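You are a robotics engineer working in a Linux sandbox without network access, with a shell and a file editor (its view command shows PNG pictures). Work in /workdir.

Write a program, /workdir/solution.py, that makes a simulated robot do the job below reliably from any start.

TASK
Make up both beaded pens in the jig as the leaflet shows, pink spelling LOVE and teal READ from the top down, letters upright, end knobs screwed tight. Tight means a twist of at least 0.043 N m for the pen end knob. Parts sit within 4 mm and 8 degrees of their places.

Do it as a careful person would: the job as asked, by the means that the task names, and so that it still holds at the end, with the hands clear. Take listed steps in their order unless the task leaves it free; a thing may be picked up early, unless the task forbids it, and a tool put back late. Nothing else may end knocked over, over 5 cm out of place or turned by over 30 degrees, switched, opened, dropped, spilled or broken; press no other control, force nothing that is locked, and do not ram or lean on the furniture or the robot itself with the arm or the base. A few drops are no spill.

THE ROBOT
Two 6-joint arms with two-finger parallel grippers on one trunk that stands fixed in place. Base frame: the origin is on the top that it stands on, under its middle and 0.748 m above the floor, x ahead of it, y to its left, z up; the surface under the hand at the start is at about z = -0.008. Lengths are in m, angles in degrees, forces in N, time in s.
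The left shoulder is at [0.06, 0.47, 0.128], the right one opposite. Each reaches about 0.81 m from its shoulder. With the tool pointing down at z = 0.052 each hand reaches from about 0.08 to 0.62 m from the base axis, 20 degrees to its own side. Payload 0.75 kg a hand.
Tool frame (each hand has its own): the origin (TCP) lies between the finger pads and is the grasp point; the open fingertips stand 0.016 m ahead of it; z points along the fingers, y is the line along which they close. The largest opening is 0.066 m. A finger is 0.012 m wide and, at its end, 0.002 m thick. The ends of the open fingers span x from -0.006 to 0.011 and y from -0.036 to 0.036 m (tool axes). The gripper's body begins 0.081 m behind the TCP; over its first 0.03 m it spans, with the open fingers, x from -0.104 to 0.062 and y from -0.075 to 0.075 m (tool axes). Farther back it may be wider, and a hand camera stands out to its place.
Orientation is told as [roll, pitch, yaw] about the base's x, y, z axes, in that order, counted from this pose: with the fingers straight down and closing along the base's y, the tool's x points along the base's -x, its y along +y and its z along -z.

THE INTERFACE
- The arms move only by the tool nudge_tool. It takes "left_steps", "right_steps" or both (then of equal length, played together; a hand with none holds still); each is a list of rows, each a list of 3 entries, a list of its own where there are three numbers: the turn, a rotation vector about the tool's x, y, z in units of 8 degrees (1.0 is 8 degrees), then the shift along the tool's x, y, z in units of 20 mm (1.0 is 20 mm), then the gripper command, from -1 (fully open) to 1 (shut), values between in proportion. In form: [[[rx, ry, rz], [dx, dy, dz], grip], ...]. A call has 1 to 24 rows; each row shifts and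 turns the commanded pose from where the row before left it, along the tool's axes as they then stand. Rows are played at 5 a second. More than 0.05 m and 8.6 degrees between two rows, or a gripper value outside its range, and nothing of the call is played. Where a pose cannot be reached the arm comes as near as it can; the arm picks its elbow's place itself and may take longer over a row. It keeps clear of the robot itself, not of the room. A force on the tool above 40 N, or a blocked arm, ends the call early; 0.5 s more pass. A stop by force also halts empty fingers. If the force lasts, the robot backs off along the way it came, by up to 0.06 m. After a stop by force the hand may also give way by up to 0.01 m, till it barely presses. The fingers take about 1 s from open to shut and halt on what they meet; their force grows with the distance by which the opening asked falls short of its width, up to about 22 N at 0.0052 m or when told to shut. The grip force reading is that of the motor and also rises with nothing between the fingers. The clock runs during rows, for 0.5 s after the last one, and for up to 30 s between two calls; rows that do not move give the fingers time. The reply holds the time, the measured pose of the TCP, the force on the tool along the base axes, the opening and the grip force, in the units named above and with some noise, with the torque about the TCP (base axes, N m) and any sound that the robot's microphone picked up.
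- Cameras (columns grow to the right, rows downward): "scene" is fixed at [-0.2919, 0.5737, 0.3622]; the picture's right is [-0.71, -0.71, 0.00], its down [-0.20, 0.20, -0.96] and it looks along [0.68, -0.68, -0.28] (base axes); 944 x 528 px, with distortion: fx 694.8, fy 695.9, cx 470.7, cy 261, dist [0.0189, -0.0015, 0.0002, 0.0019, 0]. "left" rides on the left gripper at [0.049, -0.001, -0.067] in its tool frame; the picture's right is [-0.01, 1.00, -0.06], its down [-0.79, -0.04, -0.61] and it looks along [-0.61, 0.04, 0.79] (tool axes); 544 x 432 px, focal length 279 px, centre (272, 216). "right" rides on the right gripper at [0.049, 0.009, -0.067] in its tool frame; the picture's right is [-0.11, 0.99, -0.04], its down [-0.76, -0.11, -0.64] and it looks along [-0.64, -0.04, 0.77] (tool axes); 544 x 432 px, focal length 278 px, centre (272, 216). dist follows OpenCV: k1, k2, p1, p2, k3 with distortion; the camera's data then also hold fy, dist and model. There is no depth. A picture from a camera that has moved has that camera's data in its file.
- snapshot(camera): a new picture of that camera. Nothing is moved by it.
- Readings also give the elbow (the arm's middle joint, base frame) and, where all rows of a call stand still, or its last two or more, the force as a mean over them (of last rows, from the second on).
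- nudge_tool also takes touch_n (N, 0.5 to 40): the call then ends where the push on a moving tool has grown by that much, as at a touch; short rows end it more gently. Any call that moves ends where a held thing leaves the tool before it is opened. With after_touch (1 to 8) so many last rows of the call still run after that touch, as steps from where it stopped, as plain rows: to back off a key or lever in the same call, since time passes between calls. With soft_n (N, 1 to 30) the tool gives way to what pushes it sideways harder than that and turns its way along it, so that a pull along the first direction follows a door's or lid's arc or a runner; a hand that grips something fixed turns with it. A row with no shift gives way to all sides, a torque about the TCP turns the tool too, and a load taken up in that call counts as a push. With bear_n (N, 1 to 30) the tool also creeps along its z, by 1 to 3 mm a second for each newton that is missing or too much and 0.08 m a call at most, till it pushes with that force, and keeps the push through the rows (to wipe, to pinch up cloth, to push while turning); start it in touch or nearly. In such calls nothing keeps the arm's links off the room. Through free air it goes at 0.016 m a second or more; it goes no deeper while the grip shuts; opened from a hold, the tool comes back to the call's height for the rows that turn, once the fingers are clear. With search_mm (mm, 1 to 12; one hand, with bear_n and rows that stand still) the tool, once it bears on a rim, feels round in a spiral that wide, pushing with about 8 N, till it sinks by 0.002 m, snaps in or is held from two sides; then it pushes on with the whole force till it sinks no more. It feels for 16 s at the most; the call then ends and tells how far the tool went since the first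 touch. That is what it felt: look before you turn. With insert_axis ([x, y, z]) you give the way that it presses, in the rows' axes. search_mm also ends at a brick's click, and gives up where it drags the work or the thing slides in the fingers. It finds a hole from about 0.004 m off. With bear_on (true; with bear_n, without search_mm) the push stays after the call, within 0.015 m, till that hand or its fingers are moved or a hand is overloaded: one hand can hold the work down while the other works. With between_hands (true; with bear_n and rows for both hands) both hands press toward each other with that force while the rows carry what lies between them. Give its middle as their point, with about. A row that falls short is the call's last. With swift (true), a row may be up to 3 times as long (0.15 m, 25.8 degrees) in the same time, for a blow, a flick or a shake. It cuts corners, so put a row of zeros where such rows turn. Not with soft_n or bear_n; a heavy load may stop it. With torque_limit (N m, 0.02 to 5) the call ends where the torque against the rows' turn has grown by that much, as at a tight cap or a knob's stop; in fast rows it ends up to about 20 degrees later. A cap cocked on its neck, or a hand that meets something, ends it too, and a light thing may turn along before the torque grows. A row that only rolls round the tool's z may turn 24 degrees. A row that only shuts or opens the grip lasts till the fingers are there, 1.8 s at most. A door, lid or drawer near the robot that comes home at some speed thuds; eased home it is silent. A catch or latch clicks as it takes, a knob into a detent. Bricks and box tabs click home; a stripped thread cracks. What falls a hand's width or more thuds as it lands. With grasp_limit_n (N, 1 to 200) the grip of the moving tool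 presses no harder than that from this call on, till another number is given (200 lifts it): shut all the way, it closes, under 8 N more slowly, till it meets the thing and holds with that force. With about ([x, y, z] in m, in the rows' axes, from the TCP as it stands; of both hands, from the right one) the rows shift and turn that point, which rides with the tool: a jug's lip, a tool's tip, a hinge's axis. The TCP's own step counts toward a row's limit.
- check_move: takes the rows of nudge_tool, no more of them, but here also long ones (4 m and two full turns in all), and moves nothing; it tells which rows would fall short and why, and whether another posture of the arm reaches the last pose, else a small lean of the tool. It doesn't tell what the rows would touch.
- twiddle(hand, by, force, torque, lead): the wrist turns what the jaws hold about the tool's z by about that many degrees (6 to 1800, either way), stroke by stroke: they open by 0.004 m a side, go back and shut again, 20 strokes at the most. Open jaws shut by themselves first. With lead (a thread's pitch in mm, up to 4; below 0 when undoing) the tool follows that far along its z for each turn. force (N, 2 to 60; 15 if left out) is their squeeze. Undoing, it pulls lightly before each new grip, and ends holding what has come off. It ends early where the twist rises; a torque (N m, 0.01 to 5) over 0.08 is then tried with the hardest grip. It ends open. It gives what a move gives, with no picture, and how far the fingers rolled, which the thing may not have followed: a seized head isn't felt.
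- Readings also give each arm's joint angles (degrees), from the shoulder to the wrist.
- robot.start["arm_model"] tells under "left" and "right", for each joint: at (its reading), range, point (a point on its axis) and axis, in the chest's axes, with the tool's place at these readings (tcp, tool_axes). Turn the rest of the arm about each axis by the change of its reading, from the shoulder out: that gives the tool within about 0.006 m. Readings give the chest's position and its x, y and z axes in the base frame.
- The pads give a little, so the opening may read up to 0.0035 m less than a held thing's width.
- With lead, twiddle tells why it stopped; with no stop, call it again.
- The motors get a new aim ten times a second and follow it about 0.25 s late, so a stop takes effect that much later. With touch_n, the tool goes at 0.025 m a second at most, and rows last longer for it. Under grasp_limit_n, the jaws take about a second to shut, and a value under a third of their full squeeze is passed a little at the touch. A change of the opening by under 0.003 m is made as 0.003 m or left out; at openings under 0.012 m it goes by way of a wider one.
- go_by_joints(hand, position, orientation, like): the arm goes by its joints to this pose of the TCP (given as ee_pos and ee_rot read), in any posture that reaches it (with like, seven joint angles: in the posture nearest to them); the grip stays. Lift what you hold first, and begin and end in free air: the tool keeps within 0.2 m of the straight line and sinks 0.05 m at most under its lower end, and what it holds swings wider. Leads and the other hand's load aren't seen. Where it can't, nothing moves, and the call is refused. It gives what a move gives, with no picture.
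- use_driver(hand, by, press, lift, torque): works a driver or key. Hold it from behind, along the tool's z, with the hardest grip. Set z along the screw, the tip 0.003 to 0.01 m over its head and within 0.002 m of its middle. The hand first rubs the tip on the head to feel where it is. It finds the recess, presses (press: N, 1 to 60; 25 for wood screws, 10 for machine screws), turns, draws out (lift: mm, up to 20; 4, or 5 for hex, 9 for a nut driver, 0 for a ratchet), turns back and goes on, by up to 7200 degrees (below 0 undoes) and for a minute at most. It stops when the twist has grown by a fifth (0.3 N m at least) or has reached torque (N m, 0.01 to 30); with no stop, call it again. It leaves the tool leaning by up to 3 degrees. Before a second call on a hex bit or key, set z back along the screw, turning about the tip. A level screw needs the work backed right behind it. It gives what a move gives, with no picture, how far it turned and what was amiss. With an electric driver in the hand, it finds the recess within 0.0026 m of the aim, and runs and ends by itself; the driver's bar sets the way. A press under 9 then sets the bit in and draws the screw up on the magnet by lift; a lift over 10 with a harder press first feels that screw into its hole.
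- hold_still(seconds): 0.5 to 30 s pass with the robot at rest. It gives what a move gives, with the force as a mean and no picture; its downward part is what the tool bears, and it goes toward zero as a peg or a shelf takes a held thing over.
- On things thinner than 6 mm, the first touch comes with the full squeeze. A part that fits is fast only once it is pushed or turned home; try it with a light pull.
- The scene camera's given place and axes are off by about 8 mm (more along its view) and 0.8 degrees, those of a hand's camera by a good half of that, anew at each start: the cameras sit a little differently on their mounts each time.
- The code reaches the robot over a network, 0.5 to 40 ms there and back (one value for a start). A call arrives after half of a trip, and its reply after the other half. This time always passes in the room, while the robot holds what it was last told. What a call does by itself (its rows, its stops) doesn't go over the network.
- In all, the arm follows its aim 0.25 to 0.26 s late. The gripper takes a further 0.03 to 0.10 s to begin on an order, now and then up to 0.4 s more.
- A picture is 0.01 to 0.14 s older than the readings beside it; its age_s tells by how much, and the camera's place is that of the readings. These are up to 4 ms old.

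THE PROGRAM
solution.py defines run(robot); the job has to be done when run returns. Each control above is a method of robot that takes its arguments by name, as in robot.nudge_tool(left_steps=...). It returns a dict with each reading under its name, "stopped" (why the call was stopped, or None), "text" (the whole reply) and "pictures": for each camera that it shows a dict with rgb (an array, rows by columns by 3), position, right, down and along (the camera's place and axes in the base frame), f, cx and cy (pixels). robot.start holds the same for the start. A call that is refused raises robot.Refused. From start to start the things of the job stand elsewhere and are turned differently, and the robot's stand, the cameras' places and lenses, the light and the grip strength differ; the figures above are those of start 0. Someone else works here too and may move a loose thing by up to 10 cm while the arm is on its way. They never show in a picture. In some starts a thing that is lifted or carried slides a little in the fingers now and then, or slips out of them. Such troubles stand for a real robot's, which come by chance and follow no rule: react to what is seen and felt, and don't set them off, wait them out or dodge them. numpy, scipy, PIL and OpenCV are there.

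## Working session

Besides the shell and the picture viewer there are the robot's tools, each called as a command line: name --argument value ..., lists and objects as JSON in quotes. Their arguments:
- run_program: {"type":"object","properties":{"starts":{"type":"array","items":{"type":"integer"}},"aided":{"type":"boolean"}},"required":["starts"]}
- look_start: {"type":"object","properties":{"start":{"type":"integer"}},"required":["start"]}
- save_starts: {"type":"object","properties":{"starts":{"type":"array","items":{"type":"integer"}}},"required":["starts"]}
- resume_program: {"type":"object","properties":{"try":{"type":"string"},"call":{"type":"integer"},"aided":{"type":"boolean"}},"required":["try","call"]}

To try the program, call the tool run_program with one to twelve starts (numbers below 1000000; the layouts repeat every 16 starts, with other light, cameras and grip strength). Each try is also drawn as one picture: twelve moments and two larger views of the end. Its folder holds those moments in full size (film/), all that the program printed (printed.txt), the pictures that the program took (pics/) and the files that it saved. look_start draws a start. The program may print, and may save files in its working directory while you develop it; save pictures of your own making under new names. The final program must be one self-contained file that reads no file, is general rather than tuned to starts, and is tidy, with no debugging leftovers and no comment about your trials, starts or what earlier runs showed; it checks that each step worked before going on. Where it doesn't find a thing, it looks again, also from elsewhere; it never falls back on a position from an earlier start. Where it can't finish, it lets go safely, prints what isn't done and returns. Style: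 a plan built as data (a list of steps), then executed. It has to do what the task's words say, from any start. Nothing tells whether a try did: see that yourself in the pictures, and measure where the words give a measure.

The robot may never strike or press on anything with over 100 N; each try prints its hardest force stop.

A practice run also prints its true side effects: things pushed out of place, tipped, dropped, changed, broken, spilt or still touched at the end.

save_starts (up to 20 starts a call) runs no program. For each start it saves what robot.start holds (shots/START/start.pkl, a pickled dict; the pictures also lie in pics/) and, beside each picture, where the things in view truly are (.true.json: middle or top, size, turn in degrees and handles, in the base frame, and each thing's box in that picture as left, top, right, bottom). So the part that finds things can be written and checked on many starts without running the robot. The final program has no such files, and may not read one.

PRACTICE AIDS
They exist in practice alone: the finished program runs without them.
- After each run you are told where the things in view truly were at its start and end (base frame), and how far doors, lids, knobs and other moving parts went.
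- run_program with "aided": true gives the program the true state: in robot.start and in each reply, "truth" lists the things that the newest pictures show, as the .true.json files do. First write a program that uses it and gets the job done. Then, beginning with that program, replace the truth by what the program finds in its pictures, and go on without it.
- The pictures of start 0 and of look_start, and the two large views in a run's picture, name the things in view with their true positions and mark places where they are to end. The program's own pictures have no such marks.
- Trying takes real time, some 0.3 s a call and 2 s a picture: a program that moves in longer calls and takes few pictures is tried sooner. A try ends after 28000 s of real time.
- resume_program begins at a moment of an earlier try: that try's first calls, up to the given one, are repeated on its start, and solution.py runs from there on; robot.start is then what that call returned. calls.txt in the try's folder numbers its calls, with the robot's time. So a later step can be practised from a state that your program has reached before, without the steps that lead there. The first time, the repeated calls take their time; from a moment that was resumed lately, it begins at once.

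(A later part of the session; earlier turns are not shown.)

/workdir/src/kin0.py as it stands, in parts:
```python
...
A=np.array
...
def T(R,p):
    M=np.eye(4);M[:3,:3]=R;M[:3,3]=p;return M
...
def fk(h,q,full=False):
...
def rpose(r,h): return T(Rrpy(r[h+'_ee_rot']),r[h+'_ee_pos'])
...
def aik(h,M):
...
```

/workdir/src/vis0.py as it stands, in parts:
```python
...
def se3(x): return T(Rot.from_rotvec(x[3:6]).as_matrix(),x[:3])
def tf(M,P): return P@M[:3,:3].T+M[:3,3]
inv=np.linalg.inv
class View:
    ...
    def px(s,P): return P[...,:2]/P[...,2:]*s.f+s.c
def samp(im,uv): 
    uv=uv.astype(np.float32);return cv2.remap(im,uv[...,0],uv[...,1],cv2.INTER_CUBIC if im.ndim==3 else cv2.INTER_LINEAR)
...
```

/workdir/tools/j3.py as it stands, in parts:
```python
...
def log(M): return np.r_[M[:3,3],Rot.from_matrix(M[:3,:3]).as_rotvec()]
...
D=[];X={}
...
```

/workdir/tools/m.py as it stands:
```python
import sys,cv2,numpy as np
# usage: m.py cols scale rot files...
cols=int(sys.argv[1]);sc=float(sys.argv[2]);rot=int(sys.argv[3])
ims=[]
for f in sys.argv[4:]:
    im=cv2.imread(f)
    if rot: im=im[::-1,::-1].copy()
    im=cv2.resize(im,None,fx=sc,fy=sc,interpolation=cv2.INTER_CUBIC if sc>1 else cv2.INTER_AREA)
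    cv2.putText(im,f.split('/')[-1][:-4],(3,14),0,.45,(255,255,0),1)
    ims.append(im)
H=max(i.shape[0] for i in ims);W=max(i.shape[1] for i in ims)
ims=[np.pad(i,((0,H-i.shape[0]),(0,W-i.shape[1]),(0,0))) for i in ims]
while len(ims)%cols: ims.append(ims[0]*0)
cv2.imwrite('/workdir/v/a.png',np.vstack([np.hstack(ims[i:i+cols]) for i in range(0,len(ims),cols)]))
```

run_program --starts '[0,1,2,3,4,5,6,7,8,9,10,11]' --aided true

```text
start 0: the program ran to its end; ended at 36 s after 41 calls; force stops 0; side effects: none; picture: runs/008_start0/film.png
truly, at the start (base frame, m): pink pen barrel middle [0.219, 0.216, 0.009], turned 60.0 degrees; white letter bead middle [0.416, -0.089, -0.001], turned 51.0 degrees; purple letter bead middle [0.395, 0.001, -0.001], turned -97.0 degrees; orange letter bead middle [0.423, -0.21, -0.001], turned -150.0 degrees; red letter bead middle [0.253, 0.038, -0.001], turned 59.0 degrees; teal pen barrel middle [0.264, 0.192, 0.009], turned 60.0 degrees; green letter bead middle [0.319, -0.296, -0.001], turned -31.0 degrees; yellow letter bead middle [0.438, -0.115, -0.001], turned -24.0 degrees; white letter bead middle [0.353, -0.2, -0.001], turned 82.0 degrees; blue letter bead middle [0.264, -0.013, -0.001], turned 2.0 degrees; pen end knob middle [0.407, 0.035, 0.0], turned -68.0 degrees; pen end knob middle [0.398, 0.183, 0.0], turned -37.0 degrees; pen rest middle [0.251, 0.221, -0.001], turned -119.0 degrees; leaflet middle [0.589, 0.005, 0.122], turned -93.0 degrees; flower type block middle [0.286, 0.389, 0.003], turned -103.0 degrees; letter b type block middle [0.359, 0.414, 0.004], turned -97.0 degrees
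truly, at the end (base frame, m): pink pen barrel middle [0.219, 0.216, 0.009], turned 60.0 degrees; white letter bead middle [0.416, -0.089, -0.001], turned 51.0 degrees; purple letter bead middle [0.395, 0.001, -0.001], turned -97.0 degrees; orange letter bead middle [0.423, -0.21, -0.001], turned -150.0 degrees; red letter bead middle [0.253, 0.038, -0.001], turned 59.0 degrees; teal pen barrel middle [0.264, 0.192, 0.009], turned 60.0 degrees; green letter bead middle [0.319, -0.296, -0.001], turned -31.0 degrees; yellow letter bead middle [0.438, -0.115, -0.001], turned -24.0 degrees; white letter bead middle [0.353, -0.2, -0.001], turned 82.0 degrees; blue letter bead middle [0.264, -0.013, -0.001], turned 2.0 degrees; pen end knob middle [0.407, 0.035, 0.0], turned -68.0 degrees; pen end knob middle [0.398, 0.183, 0.0], turned -37.0 degrees; letter b type block middle [0.359, 0.414, 0.004], turned -97.0 degrees; letter e type block middle [0.401, 0.488, 0.003], turned -63.0 degrees; heart type block middle [0.346, 0.564, 0.003], turned -98.0 degrees; letter r type block middle [0.4, 0.548, 0.003], turned -96.0 degrees

start 1: the program ran to its end; ended at 32 s after 41 calls; force stops 0; side effects: none; picture: runs/008_start1/film.png
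truly, at the start (base frame, m): pink pen barrel middle [0.288, -0.1, 0.015], turned -68.0 degrees; white letter bead middle [0.243, -0.509, 0.005], turned 44.0 degrees; purple letter bead middle [0.298, -0.205, 0.005], turned 1.0 degrees; orange letter bead middle [0.276, -0.361, 0.005], turned -5.0 degrees; red letter bead middle [0.281, -0.405, 0.005], turned -97.0 degrees; teal pen barrel middle [0.336, -0.082, 0.015], turned -68.0 degrees; green letter bead middle [0.372, -0.232, 0.005], turned 122.0 degrees; yellow letter bead middle [0.234, -0.446, 0.005], turned 175.0 degrees; white letter bead middle [0.459, -0.326, 0.005], turned -61.0 degrees; blue letter bead middle [0.208, -0.325, 0.005], turned -102.0 degrees; pen end knob middle [0.44, -0.464, 0.006], turned -42.0 degrees; pen end knob middle [0.428, -0.193, 0.006], turned 107.0 degrees; leaflet middle [0.563, 0.397, 0.126], turned -86.0 degrees; side stick middle [0.31, 0.586, 0.007], turned 4.0 degrees; type chase middle [0.251, 0.41, 0.006], turned -142.0 degrees; spacing bar middle [0.264, 0.584, 0.005], turned -85.0 degrees
truly, at the end (base frame, m): pink pen barrel middle [0.288, -0.1, 0.015], turned -68.0 degrees; white letter bead middle [0.243, -0.509, 0.005], turned 44.0 degrees; purple letter bead middle [0.298, -0.205, 0.005], turned 1.0 degrees; orange letter bead middle [0.276, -0.361, 0.005], turned -5.0 degrees; red letter bead middle [0.281, -0.405, 0.005], turned -97.0 degrees; teal pen barrel middle [0.336, -0.082, 0.015], turned -68.0 degrees; green letter bead middle [0.372, -0.232, 0.005], turned 122.0 degrees; yellow letter bead middle [0.234, -0.446, 0.005], turned 175.0 degrees; white letter bead middle [0.459, -0.326, 0.005], turned -61.0 degrees; blue letter bead middle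 [0.208, -0.325, 0.005], turned -102.0 degrees; pen end knob middle [0.44, -0.464, 0.006], turned -42.0 degrees; pen end knob middle [0.428, -0.193, 0.006], turned 107.0 degrees; type chase middle [0.251, 0.41, 0.006], turned -142.0 degrees; spacing bar middle [0.264, 0.584, 0.005], turned -85.0 degrees; side stick middle [0.31, 0.586, 0.007], turned 4.0 degrees; spacing bar middle [0.218, 0.581, 0.005], turned -88.0 degrees

start 2: the program ran to its end; ended at 33 s after 41 calls; force stops 0; side effects: none; picture: runs/008_start2/film.png
truly, at the start (base frame, m): pink pen barrel middle [0.239, 0.155, 0.016], turned -71.0 degrees; white letter bead middle [0.233, -0.02, 0.005], turned -25.0 degrees; purple letter bead middle [0.355, 0.077, 0.005], turned -45.0 degrees; orange letter bead middle [0.309, -0.203, 0.005], turned -48.0 degrees; red letter bead middle [0.225, 0.035, 0.005], turned 146.0 degrees; teal pen barrel middle [0.288, 0.167, 0.016], turned -71.0 degrees; green letter bead middle [0.178, -0.296, 0.005], turned -179.0 degrees; yellow letter bead middle [0.47, -0.057, 0.005], turned 92.0 degrees; white letter bead middle [0.221, -0.255, 0.005], turned 143.0 degrees; blue letter bead middle [0.448, -0.306, 0.005], turned 155.0 degrees; pen end knob middle [0.453, 0.069, 0.006], turned -109.0 degrees; pen end knob middle [0.461, 0.177, 0.006], turned -59.0 degrees; heart type block middle [0.391, 0.464, 0.008], turned -47.0 degrees; letter i type block middle [0.337, 0.519, 0.009], turned -85.0 degrees; letter s type block middle [0.324, 0.444, 0.009], turned -77.0 degrees; letter e type block middle [0.468, 0.424, 0.008], turned -50.0 degrees
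truly, at the end (base frame, m): pink pen barrel middle [0.239, 0.155, 0.016], turned -71.0 degrees; white letter bead middle [0.233, -0.02, 0.005], turned -25.0 degrees; purple letter bead middle [0.355, 0.077, 0.005], turned -45.0 degrees; orange letter bead middle [0.309, -0.203, 0.005], turned -48.0 degrees; red letter bead middle [0.225, 0.035, 0.005], turned 146.0 degrees; teal pen barrel middle [0.288, 0.167, 0.016], turned -71.0 degrees; green letter bead middle [0.178, -0.296, 0.005], turned -179.0 degrees; yellow letter bead middle [0.47, -0.057, 0.005], turned 92.0 degrees; white letter bead middle [0.221, -0.255, 0.005], turned 143.0 degrees; blue letter bead middle [0.448, -0.306, 0.005], turned 155.0 degrees; pen end knob middle [0.461, 0.177, 0.006], turned -59.0 degrees; letter l type block middle [0.273, 0.455, 0.008], turned -37.0 degrees; letter s type block middle [0.324, 0.444, 0.009], turned -77.0 degrees; letter x type block middle [0.279, 0.524, 0.008], turned -110.0 degrees; letter i type block middle [0.337, 0.519, 0.009], turned -85.0 degrees; flower type block middle [0.313, 0.345, 0.008], turned -103.0 degrees

start 3: the program ran to its end; ended at 36 s after 41 calls; force stops 0; side effects: none; picture: runs/008_start3/film.png
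truly, at the start (base frame, m): pink pen barrel middle [0.251, 0.244, 0.012], turned 82.0 degrees; white letter bead middle [0.322, -0.133, 0.001], turned -158.0 degrees; purple letter bead middle [0.361, 0.133, 0.001], turned -132.0 degrees; orange letter bead middle [0.422, -0.179, 0.001], turned 169.0 degrees; red letter bead middle [0.446, -0.059, 0.001], turned 126.0 degrees; teal pen barrel middle [0.296, 0.222, 0.012], turned 67.0 degrees; green letter bead middle [0.37, -0.159, 0.001], turned 126.0 degrees; yellow letter bead middle [0.522, -0.216, 0.001], turned 26.0 degrees; white letter bead middle [0.4, -0.079, 0.001], turned 18.0 degrees; blue letter bead middle [0.305, 0.123, 0.001], turned -104.0 degrees; pen end knob middle [0.407, 0.107, 0.002], turned -91.0 degrees; pen end knob middle [0.068, 0.193, 0.002], turned -32.0 degrees; pen rest middle [0.284, 0.253, 0.001], turned -110.0 degrees; leaflet middle [0.594, 0.099, 0.126], turned -84.0 degrees; flower type block middle [0.256, 0.438, 0.005], turned -100.0 degrees; letter b type block middle [0.312, 0.47, 0.005], turned -101.0 degrees
truly, at the end (base frame, m): pink pen barrel middle [0.251, 0.244, 0.012], turned 82.0 degrees; white letter bead middle [0.322, -0.133, 0.001], turned -158.0 degrees; purple letter bead middle [0.361, 0.133, 0.001], turned -132.0 degrees; orange letter bead middle [0.422, -0.179, 0.001], turned 169.0 degrees; red letter bead middle [0.446, -0.059, 0.001], turned 126.0 degrees; teal pen barrel middle [0.296, 0.222, 0.012], turned 67.0 degrees; green letter bead middle [0.37, -0.159, 0.001], turned 126.0 degrees; yellow letter bead middle [0.522, -0.216, 0.001], turned 26.0 degrees; white letter bead middle [0.4, -0.079, 0.001], turned 18.0 degrees; blue letter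 bead middle [0.305, 0.123, 0.001], turned -104.0 degrees; pen end knob middle [0.407, 0.107, 0.002], turned -91.0 degrees; pen end knob middle [0.068, 0.193, 0.002], turned -32.0 degrees; flower type block middle [0.256, 0.438, 0.005], turned -100.0 degrees; letter b type block middle [0.312, 0.47, 0.005], turned -101.0 degrees; letter s type block middle [0.245, 0.52, 0.006], turned -41.0 degrees; letter i type block middle [0.187, 0.446, 0.006], turned -94.0 degrees

start 4: the program ran to its end; ended at 35 s after 41 calls; force stops 0; side effects: none; picture: runs/008_start4/film.png
truly, at the start (base frame, m): pink pen barrel middle [0.281, 0.126, 0.01], turned 83.0 degrees; white letter bead middle [0.433, -0.151, 0.001], turned -36.0 degrees; purple letter bead middle [0.462, -0.226, 0.001], turned -148.0 degrees; orange letter bead middle [0.424, -0.198, 0.001], turned -47.0 degrees; red letter bead middle [0.457, -0.09, 0.001], turned -52.0 degrees; teal pen barrel middle [0.325, 0.117, 0.011], turned -98.0 degrees; green letter bead middle [0.408, -0.288, 0.001], turned 65.0 degrees; yellow letter bead middle [0.278, -0.012, 0.001], turned 68.0 degrees; white letter bead middle [0.471, -0.128, 0.001], turned -130.0 degrees; blue letter bead middle [0.302, -0.092, 0.001], turned -114.0 degrees; pen end knob middle [0.42, -0.116, 0.002], turned -136.0 degrees; pen end knob middle [0.527, 0.114, 0.002], turned 34.0 degrees; pen rest middle [0.305, 0.126, 0.001], turned -97.0 degrees; leaflet middle [0.61, -0.166, 0.121], turned -97.0 degrees; flower type block middle [0.362, 0.283, 0.005], turned -48.0 degrees; letter b type block middle [0.428, 0.325, 0.005], turned -50.0 degrees
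truly, at the end (base frame, m): white letter bead middle [0.433, -0.151, 0.001], turned -36.0 degrees; purple letter bead middle [0.462, -0.226, 0.001], turned -148.0 degrees; orange letter bead middle [0.424, -0.198, 0.001], turned -47.0 degrees; red letter bead middle [0.457, -0.09, 0.001], turned -52.0 degrees; green letter bead middle [0.408, -0.288, 0.001], turned 65.0 degrees; white letter bead middle [0.471, -0.128, 0.001], turned -130.0 degrees; blue letter bead middle [0.302, -0.092, 0.001], turned -114.0 degrees; pen end knob middle [0.42, -0.116, 0.002], turned -136.0 degrees; pen end knob middle [0.527, 0.114, 0.002], turned 34.0 degrees; letter i type block middle [0.371, 0.457, 0.006], turned -62.0 degrees; letter s type block middle [0.357, 0.403, 0.005], turned -51.0 degrees; heart type block middle [0.433, 0.437, 0.005], turned -62.0 degrees; flower type block middle [0.362, 0.283, 0.005], turned -48.0 degrees; letter b type block middle [0.428, 0.325, 0.005], turned -50.0 degrees; letter e type block middle [0.484, 0.378, 0.005], turned -149.0 degrees; letter r type block middle [0.501, 0.453, 0.006], turned -107.0 degrees

start 5: the program ran to its end; ended at 35 s after 41 calls; force stops 0; side effects: none; picture: runs/008_start5/film.png
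truly, at the start (base frame, m): pink pen barrel middle [0.361, 0.118, 0.017], turned 86.0 degrees; white letter bead middle [0.113, -0.248, 0.005], turned -61.0 degrees; purple letter bead middle [0.367, -0.246, 0.005], turned 57.0 degrees; orange letter bead middle [0.423, -0.177, 0.005], turned 6.0 degrees; red letter bead middle [0.345, -0.346, 0.005], turned -6.0 degrees; teal pen barrel middle [0.412, 0.119, 0.017], turned 86.0 degrees; green letter bead middle [0.172, -0.158, 0.005], turned 35.0 degrees; yellow letter bead middle [0.276, -0.418, 0.005], turned -106.0 degrees; white letter bead middle [0.291, -0.11, 0.005], turned 36.0 degrees; blue letter bead middle [0.219, -0.025, 0.005], turned 100.0 degrees; pen end knob middle [0.258, -0.166, 0.006], turned -108.0 degrees; pen end knob middle [0.213, 0.088, 0.006], turned -140.0 degrees; pen rest middle [0.388, 0.143, 0.006], turned -89.0 degrees; leaflet middle [0.581, -0.235, 0.137], turned -100.0 degrees; flower type block middle [0.306, 0.327, 0.009], turned -53.0 degrees; letter b type block middle [0.373, 0.334, 0.009], turned -68.0 degrees
truly, at the end (base frame, m): pink pen barrel middle [0.361, 0.118, 0.017], turned 86.0 degrees; white letter bead middle [0.113, -0.248, 0.005], turned -61.0 degrees; purple letter bead middle [0.367, -0.246, 0.005], turned 57.0 degrees; orange letter bead middle [0.423, -0.177, 0.005], turned 6.0 degrees; red letter bead middle [0.345, -0.346, 0.005], turned -6.0 degrees; teal pen barrel middle [0.412, 0.119, 0.017], turned 86.0 degrees; green letter bead middle [0.172, -0.158, 0.005], turned 35.0 degrees; yellow letter bead middle [0.276, -0.418, 0.005], turned -106.0 degrees; white letter bead middle [0.291, -0.11, 0.005], turned 36.0 degrees; blue letter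 bead middle [0.219, -0.025, 0.005], turned 100.0 degrees; pen end knob middle [0.258, -0.166, 0.006], turned -108.0 degrees; pen end knob middle [0.213, 0.088, 0.006], turned -140.0 degrees; letter i type block middle [0.29, 0.461, 0.009], turned -40.0 degrees; letter x type block middle [0.238, 0.484, 0.009], turned -26.0 degrees; letter s type block middle [0.305, 0.4, 0.01], turned -107.0 degrees; letter l type block middle [0.227, 0.403, 0.01], turned -74.0 degrees

start 6: the program ran to its end; ended at 35 s after 41 calls; force stops 0; side effects: none; picture: runs/008_start6/film.png
truly, at the start (base frame, m): pink pen barrel middle [0.141, 0.126, 0.018], turned -52.0 degrees; white letter bead middle [0.227, -0.018, 0.007], turned 79.0 degrees; purple letter bead middle [0.254, 0.024, 0.007], turned 49.0 degrees; orange letter bead middle [0.422, 0.073, 0.007], turned -79.0 degrees; red letter bead middle [0.282, -0.234, 0.007], turned -93.0 degrees; teal pen barrel middle [0.183, 0.15, 0.018], turned -52.0 degrees; green letter bead middle [0.313, -0.153, 0.007], turned -66.0 degrees; yellow letter bead middle [0.365, -0.236, 0.007], turned 163.0 degrees; white letter bead middle [0.409, -0.217, 0.007], turned 40.0 degrees; blue letter bead middle [0.184, 0.027, 0.007], turned 49.0 degrees; pen end knob middle [0.27, 0.14, 0.008], turned -104.0 degrees; pen end knob middle [0.493, 0.25, 0.008], turned 157.0 degrees; pen rest middle [0.153, 0.153, 0.007], turned -60.0 degrees; leaflet middle [0.592, -0.055, 0.135], turned -87.0 degrees; flower type block middle [0.281, 0.448, 0.011], turned -126.0 degrees; letter b type block middle [0.34, 0.466, 0.011], turned -81.0 degrees
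truly, at the end (base frame, m): pink pen barrel middle [0.141, 0.126, 0.018], turned -52.0 degrees; white letter bead middle [0.227, -0.018, 0.007], turned 79.0 degrees; purple letter bead middle [0.254, 0.024, 0.007], turned 49.0 degrees; orange letter bead middle [0.422, 0.073, 0.007], turned -79.0 degrees; red letter bead middle [0.282, -0.234, 0.007], turned -93.0 degrees; teal pen barrel middle [0.183, 0.15, 0.018], turned -52.0 degrees; green letter bead middle [0.313, -0.153, 0.007], turned -66.0 degrees; yellow letter bead middle [0.365, -0.236, 0.007], turned 163.0 degrees; white letter bead middle [0.409, -0.217, 0.007], turned 40.0 degrees; blue letter bead middle [0.184, 0.027, 0.007], turned 49.0 degrees; pen end knob middle [0.27, 0.14, 0.008], turned -104.0 degrees; pen end knob middle [0.493, 0.25, 0.008], turned 157.0 degrees; flower type block middle [0.281, 0.448, 0.011], turned -126.0 degrees; letter b type block middle [0.34, 0.466, 0.011], turned -81.0 degrees; letter i type block middle [0.218, 0.475, 0.01], turned -55.0 degrees; letter s type block middle [0.271, 0.538, 0.01], turned -49.0 degrees

start 7: the program ran to its end; ended at 37 s after 41 calls; force stops 0; side effects: none; picture: runs/008_start7/film.png
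truly, at the start (base frame, m): pink pen barrel middle [0.326, 0.183, 0.01], turned 46.0 degrees; white letter bead middle [0.26, 0.07, -0.001], turned 19.0 degrees; purple letter bead middle [0.288, -0.309, -0.001], turned -47.0 degrees; orange letter bead middle [0.251, -0.066, -0.001], turned -14.0 degrees; red letter bead middle [0.356, -0.125, -0.001], turned -40.0 degrees; teal pen barrel middle [0.373, 0.197, 0.01], turned 10.0 degrees; green letter bead middle [0.473, 0.044, -0.001], turned 36.0 degrees; yellow letter bead middle [0.268, -0.176, -0.001], turned -89.0 degrees; white letter bead middle [0.45, -0.133, -0.001], turned -21.0 degrees; blue letter bead middle [0.445, -0.198, -0.001], turned -77.0 degrees; pen end knob middle [0.21, -0.037, 0.0], turned -137.0 degrees; pen end knob middle [0.208, 0.286, 0.0], turned -37.0 degrees; pen rest middle [0.344, 0.205, -0.001], turned -76.0 degrees; leaflet middle [0.612, 0.088, 0.132], turned -82.0 degrees; flower type block middle [0.245, 0.415, 0.003], turned -77.0 degrees
truly, at the end (base frame, m): pink pen barrel middle [0.326, 0.183, 0.01], turned 46.0 degrees; white letter bead middle [0.26, 0.07, -0.001], turned 19.0 degrees; purple letter bead middle [0.288, -0.309, -0.001], turned -47.0 degrees; orange letter bead middle [0.251, -0.066, -0.001], turned -14.0 degrees; red letter bead middle [0.356, -0.125, -0.001], turned -40.0 degrees; teal pen barrel middle [0.373, 0.197, 0.01], turned 10.0 degrees; green letter bead middle [0.473, 0.044, -0.001], turned 36.0 degrees; yellow letter bead middle [0.268, -0.176, -0.001], turned -89.0 degrees; white letter bead middle [0.45, -0.133, -0.001], turned -21.0 degrees; blue letter bead middle [0.445, -0.198, -0.001], turned -77.0 degrees; pen end knob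 middle [0.21, -0.037, 0.0], turned -137.0 degrees; pen end knob middle [0.208, 0.286, 0.0], turned -37.0 degrees; flower type block middle [0.245, 0.415, 0.003], turned -77.0 degrees; letter b type block middle [0.318, 0.491, 0.003], turned -86.0 degrees; letter s type block middle [0.254, 0.541, 0.003], turned -127.0 degrees; letter i type block middle [0.184, 0.46, 0.002], turned -41.0 degrees

start 8: the program ran to its end; ended at 35 s after 41 calls; force stops 0; side effects: none; picture: runs/008_start8/film.png
truly, at the start (base frame, m): pink pen barrel middle [0.167, 0.235, 0.01], turned 87.0 degrees; white letter bead middle [0.243, -0.017, 0.0], turned 114.0 degrees; purple letter bead middle [0.335, -0.242, 0.0], turned -143.0 degrees; orange letter bead middle [0.351, -0.329, 0.0], turned 90.0 degrees; red letter bead middle [0.53, -0.158, 0.0], turned 93.0 degrees; teal pen barrel middle [0.214, 0.246, 0.01], turned 84.0 degrees; green letter bead middle [0.204, 0.035, 0.0], turned -140.0 degrees; yellow letter bead middle [0.449, 0.096, 0.0], turned 48.0 degrees; white letter bead middle [0.434, -0.064, 0.0], turned 167.0 degrees; blue letter bead middle [0.454, -0.169, 0.0], turned -165.0 degrees; pen end knob middle [0.447, 0.032, 0.001], turned -163.0 degrees; pen end knob middle [0.386, 0.326, 0.001], turned -83.0 degrees; leaflet middle [0.584, 0.175, 0.115], turned -84.0 degrees; pen rest middle [0.187, 0.262, 0.0], turned -77.0 degrees
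truly, at the end (base frame, m): pink pen barrel middle [0.167, 0.235, 0.01], turned 87.0 degrees; white letter bead middle [0.243, -0.017, 0.0], turned 114.0 degrees; purple letter bead middle [0.335, -0.242, 0.0], turned -143.0 degrees; orange letter bead middle [0.351, -0.329, 0.0], turned 90.0 degrees; red letter bead middle [0.53, -0.158, 0.0], turned 93.0 degrees; teal pen barrel middle [0.214, 0.246, 0.01], turned 84.0 degrees; green letter bead middle [0.204, 0.035, 0.0], turned -140.0 degrees; yellow letter bead middle [0.449, 0.096, 0.0], turned 48.0 degrees; white letter bead middle [0.434, -0.064, 0.0], turned 167.0 degrees; blue letter bead middle [0.454, -0.169, 0.0], turned -165.0 degrees; pen end knob middle [0.447, 0.032, 0.001], turned -163.0 degrees; pen end knob middle [0.386, 0.326, 0.001], turned -83.0 degrees; letter b type block middle [0.314, 0.5, 0.004], turned -67.0 degrees; heart type block middle [0.291, 0.599, 0.004], turned -30.0 degrees; letter e type block middle [0.378, 0.573, 0.004], turned -65.0 degrees; pen rest middle [0.187, 0.262, 0.0], turned -77.0 degrees

start 9: the program ran to its end; ended at 34 s after 41 calls; force stops 0; side effects: none; picture: runs/008_start9/film.png
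truly, at the start (base frame, m): pink pen barrel middle [0.138, 0.139, 0.012], turned 96.0 degrees; white letter bead middle [0.369, -0.241, 0.002], turned 147.0 degrees; purple letter bead middle [0.316, 0.112, 0.002], turned -164.0 degrees; orange letter bead middle [0.487, -0.283, 0.002], turned -51.0 degrees; red letter bead middle [0.412, 0.111, 0.002], turned -78.0 degrees; teal pen barrel middle [0.184, 0.152, 0.012], turned 96.0 degrees; green letter bead middle [0.373, -0.363, 0.002], turned -6.0 degrees; yellow letter bead middle [0.166, -0.288, 0.002], turned 125.0 degrees; white letter bead middle [0.254, -0.03, 0.002], turned 176.0 degrees; blue letter bead middle [0.426, -0.239, 0.002], turned -45.0 degrees; pen end knob middle [0.326, 0.211, 0.003], turned -77.0 degrees; pen end knob middle [0.374, 0.074, 0.003], turned 24.0 degrees; letter b type block middle [0.384, 0.427, 0.006], turned -47.0 degrees; heart type block middle [0.382, 0.513, 0.006], turned -70.0 degrees; letter e type block middle [0.457, 0.464, 0.006], turned -107.0 degrees; letter s type block middle [0.32, 0.495, 0.006], turned -104.0 degrees
truly, at the end (base frame, m): pink pen barrel middle [0.138, 0.139, 0.012], turned 96.0 degrees; white letter bead middle [0.369, -0.241, 0.002], turned 147.0 degrees; purple letter bead middle [0.316, 0.112, 0.002], turned -164.0 degrees; orange letter bead middle [0.487, -0.283, 0.002], turned -51.0 degrees; red letter bead middle [0.412, 0.111, 0.002], turned -78.0 degrees; teal pen barrel middle [0.184, 0.152, 0.012], turned 96.0 degrees; green letter bead middle [0.373, -0.363, 0.002], turned -6.0 degrees; yellow letter bead middle [0.166, -0.288, 0.002], turned 125.0 degrees; white letter bead middle [0.254, -0.03, 0.002], turned 176.0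 degrees; blue letter bead middle [0.426, -0.239, 0.002], turned -45.0 degrees; pen end knob middle [0.326, 0.211, 0.003], turned -77.0 degrees; pen end knob middle [0.374, 0.074, 0.003], turned 24.0 degrees; letter l type block middle [0.263, 0.481, 0.006], turned -66.0 degrees; letter i type block middle [0.246, 0.43, 0.006], turned -110.0 degrees; letter s type block middle [0.32, 0.495, 0.006], turned -104.0 degrees; letter b type block middle [0.384, 0.427, 0.006], turned -47.0 degrees

start 10: the program ran to its end; ended at 32 s after 41 calls; force stops 0; side effects: none; picture: runs/008_start10/film.png
truly, at the start (base frame, m): pink pen barrel middle [0.15, -0.043, 0.01], turned 103.0 degrees; white letter bead middle [0.193, -0.187, 0.0], turned -179.0 degrees; purple letter bead middle [0.273, -0.125, 0.0], turned 30.0 degrees; orange letter bead middle [0.201, -0.257, 0.0], turned -88.0 degrees; red letter bead middle [0.329, -0.299, 0.0], turned 61.0 degrees; teal pen barrel middle [0.195, -0.028, 0.01], turned 103.0 degrees; green letter bead middle [0.493, -0.329, 0.0], turned -106.0 degrees; yellow letter bead middle [0.36, -0.41, 0.0], turned -11.0 degrees; white letter bead middle [0.286, -0.214, 0.0], turned -168.0 degrees; blue letter bead middle [0.432, -0.079, 0.0], turned 75.0 degrees; pen end knob middle [0.496, -0.146, 0.001], turned -110.0 degrees; pen end knob middle [0.365, 0.142, 0.001], turned 26.0 degrees; leaflet middle [0.555, 0.557, 0.116], turned -83.0 degrees; heart type block middle [0.337, 0.44, 0.004], turned -80.0 degrees; letter r type block middle [0.392, 0.395, 0.005], turned -133.0 degrees; letter e type block middle [0.387, 0.338, 0.004], turned -98.0 degrees
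truly, at the end (base frame, m): pink pen barrel middle [0.15, -0.043, 0.01], turned 103.0 degrees; white letter bead middle [0.193, -0.187, 0.0], turned -179.0 degrees; purple letter bead middle [0.273, -0.125, 0.0], turned 30.0 degrees; orange letter bead middle [0.201, -0.257, 0.0], turned -88.0 degrees; red letter bead middle [0.329, -0.299, 0.0], turned 61.0 degrees; teal pen barrel middle [0.195, -0.028, 0.01], turned 103.0 degrees; green letter bead middle [0.493, -0.329, 0.0], turned -106.0 degrees; yellow letter bead middle [0.36, -0.41, 0.0], turned -11.0 degrees; white letter bead middle [0.286, -0.214, 0.0], turned -168.0 degrees; blue letter bead middle [0.432, -0.079, 0.0], turned 75.0 degrees; pen end knob middle [0.496, -0.146, 0.001], turned -110.0 degrees; pen end knob middle [0.365, 0.142, 0.001], turned 26.0 degrees; heart type block middle [0.337, 0.44, 0.004], turned -80.0 degrees; letter i type block middle [0.243, 0.382, 0.004], turned -130.0 degrees; letter x type block middle [0.186, 0.384, 0.004], turned -48.0 degrees; letter r type block middle [0.392, 0.395, 0.005], turned -133.0 degrees

start 11: the program ran to its end; ended at 34 s after 41 calls; force stops 0; side effects: none; picture: runs/008_start11/film.png
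truly, at the start (base frame, m): pink pen barrel middle [0.357, 0.234, 0.011], turned -168.0 degrees; white letter bead middle [0.413, 0.028, 0.0], turned -67.0 degrees; purple letter bead middle [0.399, -0.075, 0.0], turned 27.0 degrees; orange letter bead middle [0.386, -0.004, 0.0], turned -20.0 degrees; red letter bead middle [0.337, -0.252, 0.0], turned 61.0 degrees; teal pen barrel middle [0.406, 0.251, 0.011], turned 152.0 degrees; green letter bead middle [0.25, 0.084, 0.0], turned -129.0 degrees; yellow letter bead middle [0.394, 0.099, 0.0], turned 117.0 degrees; white letter bead middle [0.311, 0.098, 0.0], turned 59.0 degrees; blue letter bead middle [0.351, -0.319, 0.0], turned 56.0 degrees; pen end knob middle [0.442, 0.01, 0.001], turned -62.0 degrees; pen end knob middle [0.088, 0.174, 0.001], turned 137.0 degrees; pen rest middle [0.379, 0.258, 0.001], turned -69.0 degrees; leaflet middle [0.59, 0.016, 0.128], turned -90.0 degrees; flower type block middle [0.278, 0.433, 0.005], turned -119.0 degrees; letter b type block middle [0.34, 0.477, 0.006], turned -76.0 degrees
truly, at the end (base frame, m): pink pen barrel middle [0.357, 0.234, 0.011], turned -168.0 degrees; white letter bead middle [0.413, 0.028, 0.0], turned -67.0 degrees; purple letter bead middle [0.399, -0.075, 0.0], turned 27.0 degrees; orange letter bead middle [0.386, -0.004, 0.0], turned -20.0 degrees; red letter bead middle [0.337, -0.252, 0.0], turned 61.0 degrees; teal pen barrel middle [0.406, 0.251, 0.011], turned 152.0 degrees; green letter bead middle [0.25, 0.084, 0.0], turned -129.0 degrees; yellow letter bead middle [0.394, 0.099, 0.0], turned 117.0 degrees; white letter bead middle [0.311, 0.098, 0.0], turned 59.0 degrees; blue letter bead middle [0.351, -0.319, 0.0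], turned 56.0 degrees; pen end knob middle [0.442, 0.01, 0.001], turned -62.0 degrees; pen end knob middle [0.088, 0.174, 0.001], turned 137.0 degrees; flower type block middle [0.278, 0.433, 0.005], turned -119.0 degrees; letter b type block middle [0.34, 0.477, 0.006], turned -76.0 degrees; letter s type block middle [0.273, 0.527, 0.004], turned -116.0 degrees; letter i type block middle [0.203, 0.475, 0.006], turned -132.0 degrees
```

```bash
cd /workdir
python3 - <<'E'
import pickle,cv2,numpy as np
ims=[]
for s in range(12):
    L=[d for d in pickle.load(open(f'runs/008_start{s}/log.pkl','rb')) if d['kind']=='snap']
    p=list(L[5 if s%2==0 else 13]['pictures'].values())[0]
    ims.append(p['rgb'][::-1,::-1,::-1][130:])
cv2.imwrite('v/a.png',np.vstack([np.hstack(ims[i:i+3]) for i in range(0,12,3)]))
E
```

```text
(no output)
```

View /workdir/v/a.png

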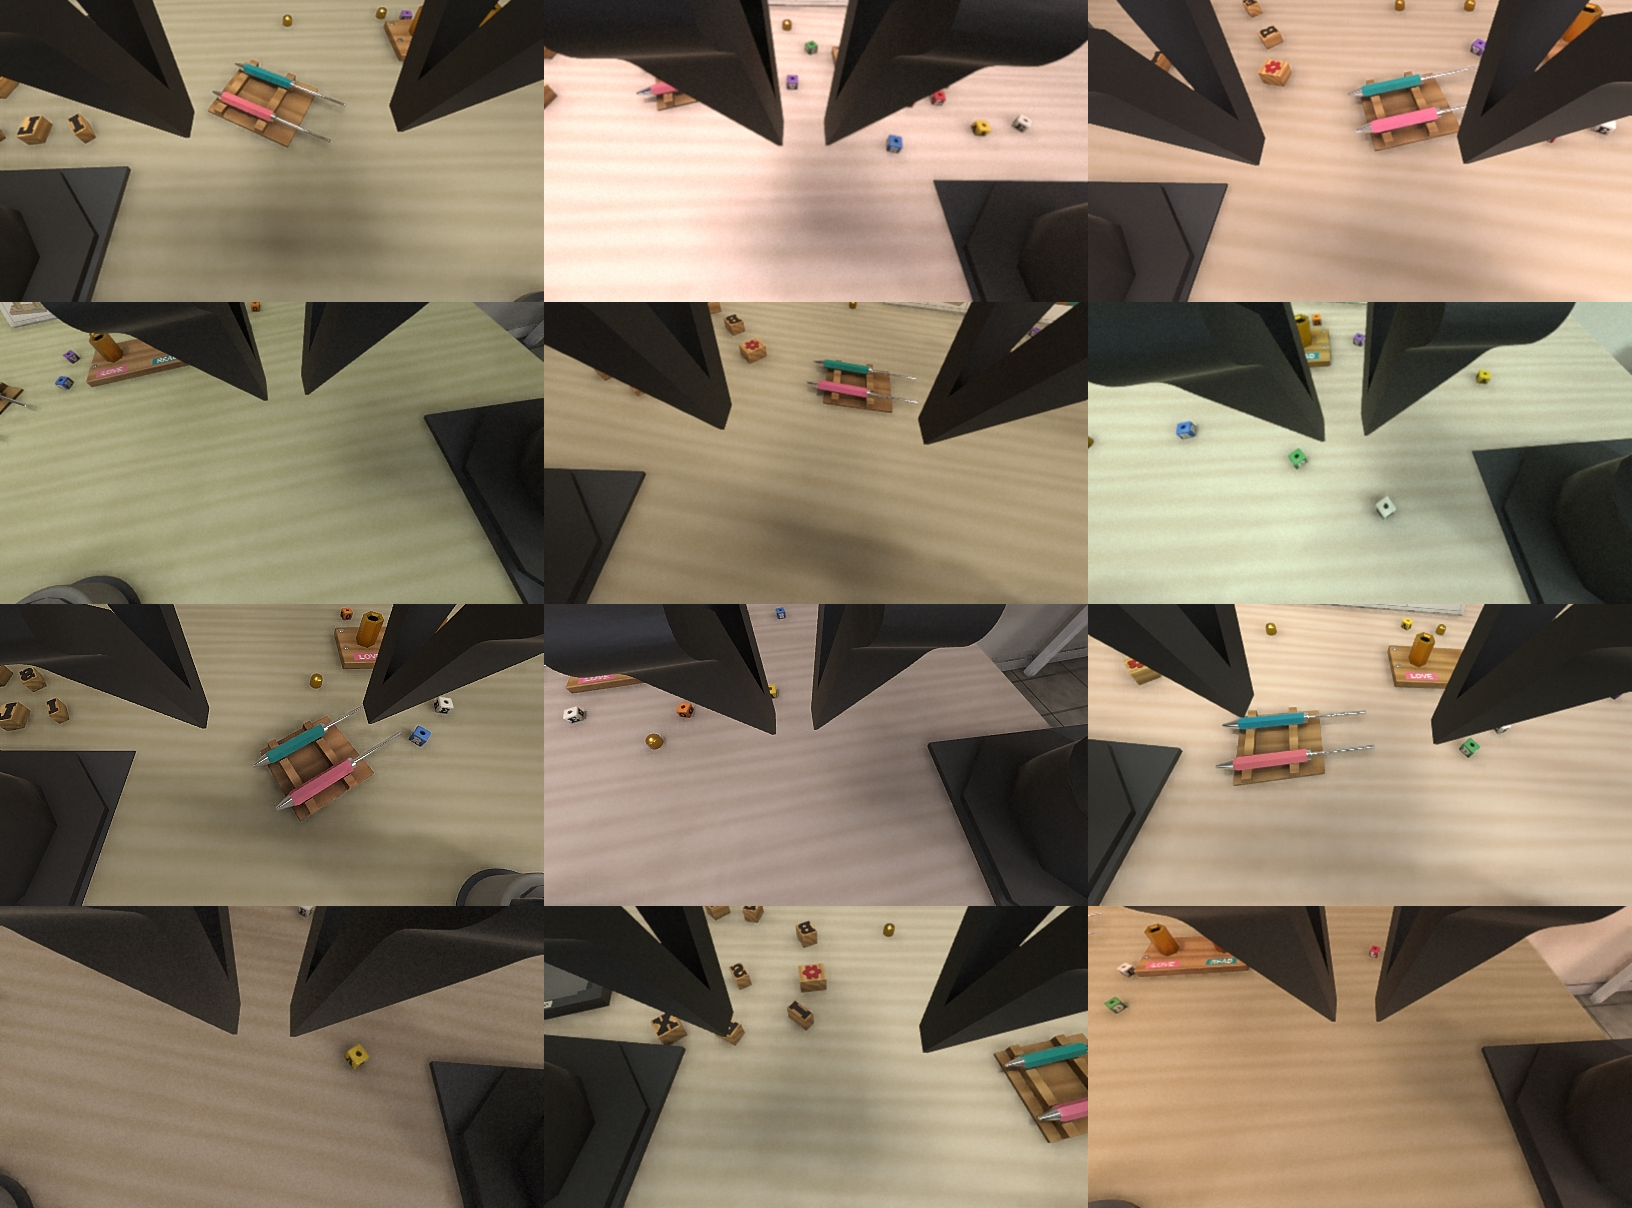

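```bash
cd /workdir; cat > tools/f1.py <<'E'
exec(open('src/kin0.py').read());exec(open('src/vis0.py').read())
from scipy.optimize import least_squares
def log(M): return np.r_[M[:3,3],Rot.from_matrix(M[:3,:3]).as_rotvec()]
sets=[]
for s in range(12):
    L=[d for d in pickle.load(open(f'runs/008_start{s}/log.pkl','rb')) if d['kind']=='snap']
    for h,k in(('left',1),('right',10)):
        vs=[(View(d['pictures'][h]),d[h+'_gripper_width']) for d in L[k:k+4]]
        X=se3(np.mean([log(inv(rpose(d,h))@v.C) for d,(v,w) in zip(L[k:],vs)],0))
        for v,w in vs:
            v.free[:]=1;gr=cv2.GaussianBlur(v.rgb.astype(np.float32).mean(2),(0,0),.7);v.g=gr
        sets.append(dict(vs=vs,X=X,x=np.zeros(6),s=s,h=h))
g=A([4,1.5,13,14,-4,-13,2,0.,0.,0.])
def model(g,w):
    xa,ya,xa2,ya2,xb,xb2,yb2,y0,dz,dw=g
    S=[([xa2,ya2,-14],[xa,ya,16],16),([xa,y0,16],[xb,y0,16+dz],5),([xb,y0,16+dz],[xb2,yb2,-14],16)]
    P=[];D=[]
    for sg in(1,-1):
        for a,b,n in S:
            a=(A(a)/1000+[0,w/2,0])*[1,sg,1];b=(A(b)/1000+[0,w/2,0])*[1,sg,1]
            P+=[a+(b-a)*t for t in (np.arange(n)+1)/(n+1)];D+=[(b-a)*sg]*n
    return A(P),A(D)
def m2(v,uv,n,reach):
    o=np.arange(-reach-1,reach+1.01,.5);I=samp(v.g,uv[:,None]+n[:,None]*o[:,None]);S=I[:,2:]-I[:,:-2];o=o[1:-1]
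    a,b,c=S[:,:-2],S[:,1:-1],S[:,2:]
    pk=(b>a)&(b>=c)&(b>3);d=o[1:-1]+.25*(a-c)/np.minimum(a-2*b+c,-1e-6)
    sc=pk*b*np.exp(-.5*(d/(reach))**2);k=sc.argmax(1);i=np.arange(len(uv))
    return np.where(pk[i,k],d[i,k],0),b[i,k]*pk[i,k]
for it,reach in enumerate([30,30,20,20,12,12,8,8,4,4,3,2,2,2]):
    n=len(g)+6*len(sets);H=np.eye(n)*1e-4;b=np.zeros(n);rs=[]
    for k,S in enumerate(sets):
        ix=np.r_[np.arange(len(g)),len(g)+6*k+np.arange(6)]
        for v,w in S['vs']:
            pr=lambda z:v.px(tf(inv(S['X']@se3(z[-6:]*.001)),model(z[:-6],w)[0]))
            z=np.r_[g,S['x']];uv=pr(z);P,D=model(g,w);t=v.px(tf(inv(S['X']@se3(S['x']*.001)),P+D*.01))-uv;t/=np.linalg.norm(t,axis=1)[:,None];nn=t[:,::-1]*[-1,1]
            d,s=m2(v,uv,nn,reach);r=-d;W=(s>5)/(1+(r/(.3*reach))**2)
            J=A([((pr(z+e*.01)-uv)*nn).sum(1)/.01 for e in np.eye(len(z))]).T
            H[np.ix_(ix,ix)]+=J.T@(J*W[:,None]);b[ix]+=J.T@(W*r);rs+=list(r[s>5])
        p=1/A([4,4,4,6,6,6.])**2*.2*reach;H[ix[-6:],ix[-6:]]+=p;b[ix[-6:]]+=p*S['x']
    dx=-np.linalg.solve(H,b);g=g+dx[:len(g)]
    for k,S in enumerate(sets):S['x']=S['x']+dx[len(g)+6*k:][:6]
print(np.round(g,2),np.median(np.abs(rs)),len(rs))
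for S in sets: print(S['s'],S['h'],np.round(S['x'][:3],1),np.round(S['x'][3:]*.0573,2),np.round((S['X']@se3(S['x']*.001))[:3,3]*1000,1),S['vs'][0][0].f)
ims=[]
for S in sets[6:7]:
  for v,w in S['vs'][::3]:
    im=cv2.resize(v.rgb[...,::-1],None,fx=3,fy=3,interpolation=cv2.INTER_CUBIC)
    for u in v.px(tf(inv(S['X']@se3(S['x']*.001)),model(g,w)[0])): cv2.circle(im,tuple(np.int32(np.round(u*3+1))),1,(0,255,0),-1)
    ims.append(im[::-1,::-1][400:820,200:1400])
cv2.imwrite('v/a.png',np.vstack(ims))
E
python3 tools/f1.py
```

```text
[  7.02   1.73  13.02  14.99  -2.81 -13.67   2.97  -0.06   0.1    0.  ] 0.12039045244455338 7081
0 left [ 4.1 -1.1  2.1] [ 0.66 -0.12 -0.31] [ 48.3   2.4 -63.9] 278.7
0 right [-0.4 -0.7  1. ] [-0.31 -0.04  0.03] [ 49.9   7.6 -65.9] 277.8
1 left [-1.   1.3  4.6] [-0.03  0.19 -0.33] [ 48.2   1.5 -67.8] 283.5
1 right [ 5.5  1.9 -3.7] [-0.06  0.59  0.11] [ 50.6   4.3 -70.3] 270.6
2 left [-2.4  3.4 -4.5] [ 0.04  0.28 -0.2 ] [ 44.6  -3.9 -72.5] 288.0
2 right [-0.5 -0.1  4.8] [ 0.15 -0.23  0.57] [ 48.1   5.9 -65.7] 250.2
3 left [-1.8 -0.5 -9.7] [ 0.25  0.13 -0.34] [ 57.8  -5.6 -72.9] 286.3
3 right [ 0.8 -0.1  0.8] [-0.06  0.11  0.42] [ 56.7   4.  -70.9] 250.6
4 left [1.9 0.3 5.5] [ 0.24 -0.09  0.25] [ 48.7   4.3 -61.1] 263.1
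4 right [ 0.9  5.1 -5.4] [-0.42  0.1   0.04] [ 44.6   4.6 -75.5] 291.4
5 left [-1.9  2.2 -4. ] [ 0.32  0.08 -0.2 ] [ 52.3  -7.5 -69.8] 294.5
5 right [ 0.8  2.  -2.2] [-0.06  0.31 -0.05] [ 52.2   0.5 -72.8] 257.0
6 left [ 2.5  0.5 -9.6] [ 0.13 -0.06 -0.3 ] [ 56.2   2.8 -77.5] 258.4
6 right [1.  0.3 2.2] [0.17 0.16 0.03] [ 55.3  -3.4 -69.7] 249.8
7 left [-3.1  1.7 -7.6] [-0.    0.37 -0.39] [ 48.6 -11.6 -74. ] 299.1
7 right [ 0.2  2.6 -5.9] [ 0.15  0.05 -0.27] [ 55.2  -0.2 -76.9] 260.8
8 left [-4.6 -2.5  7.1] [ 0.05 -0.31  0.08] [ 50.8  -4.3 -62. ] 257.5
8 right [ 3.8  7.  -4.4] [0.04 0.09 0.41] [ 52.   12.7 -78.4] 281.8
9 left [-0.4  5.5  4.7] [-0.34  0.07 -0.51] [ 46.3  -3.4 -69.9] 267.9
9 right [1.2 3.3 7. ] [ 0.14 -0.23 -0.11] [ 40.8   0.9 -61.4] 295.5
10 left [ 1.3  0.1 -8.1] [-0.37  0.01 -0.39] [ 50.2  -3.5 -72.8] 293.2
10 right [ 1.3 -2.5 -9. ] [-0.34 -0.06  0.03] [ 59.5   6.4 -73.2] 251.3
11 left [ 0.2  0.6 -4.7] [-0.25 -0.01  0.05] [ 54.1   1.8 -72.5] 309.4
11 right [-1.9 -3.7 -1.2] [-0.13 -0.11 -0.29] [ 54.    3.2 -65.3] 253.5
```

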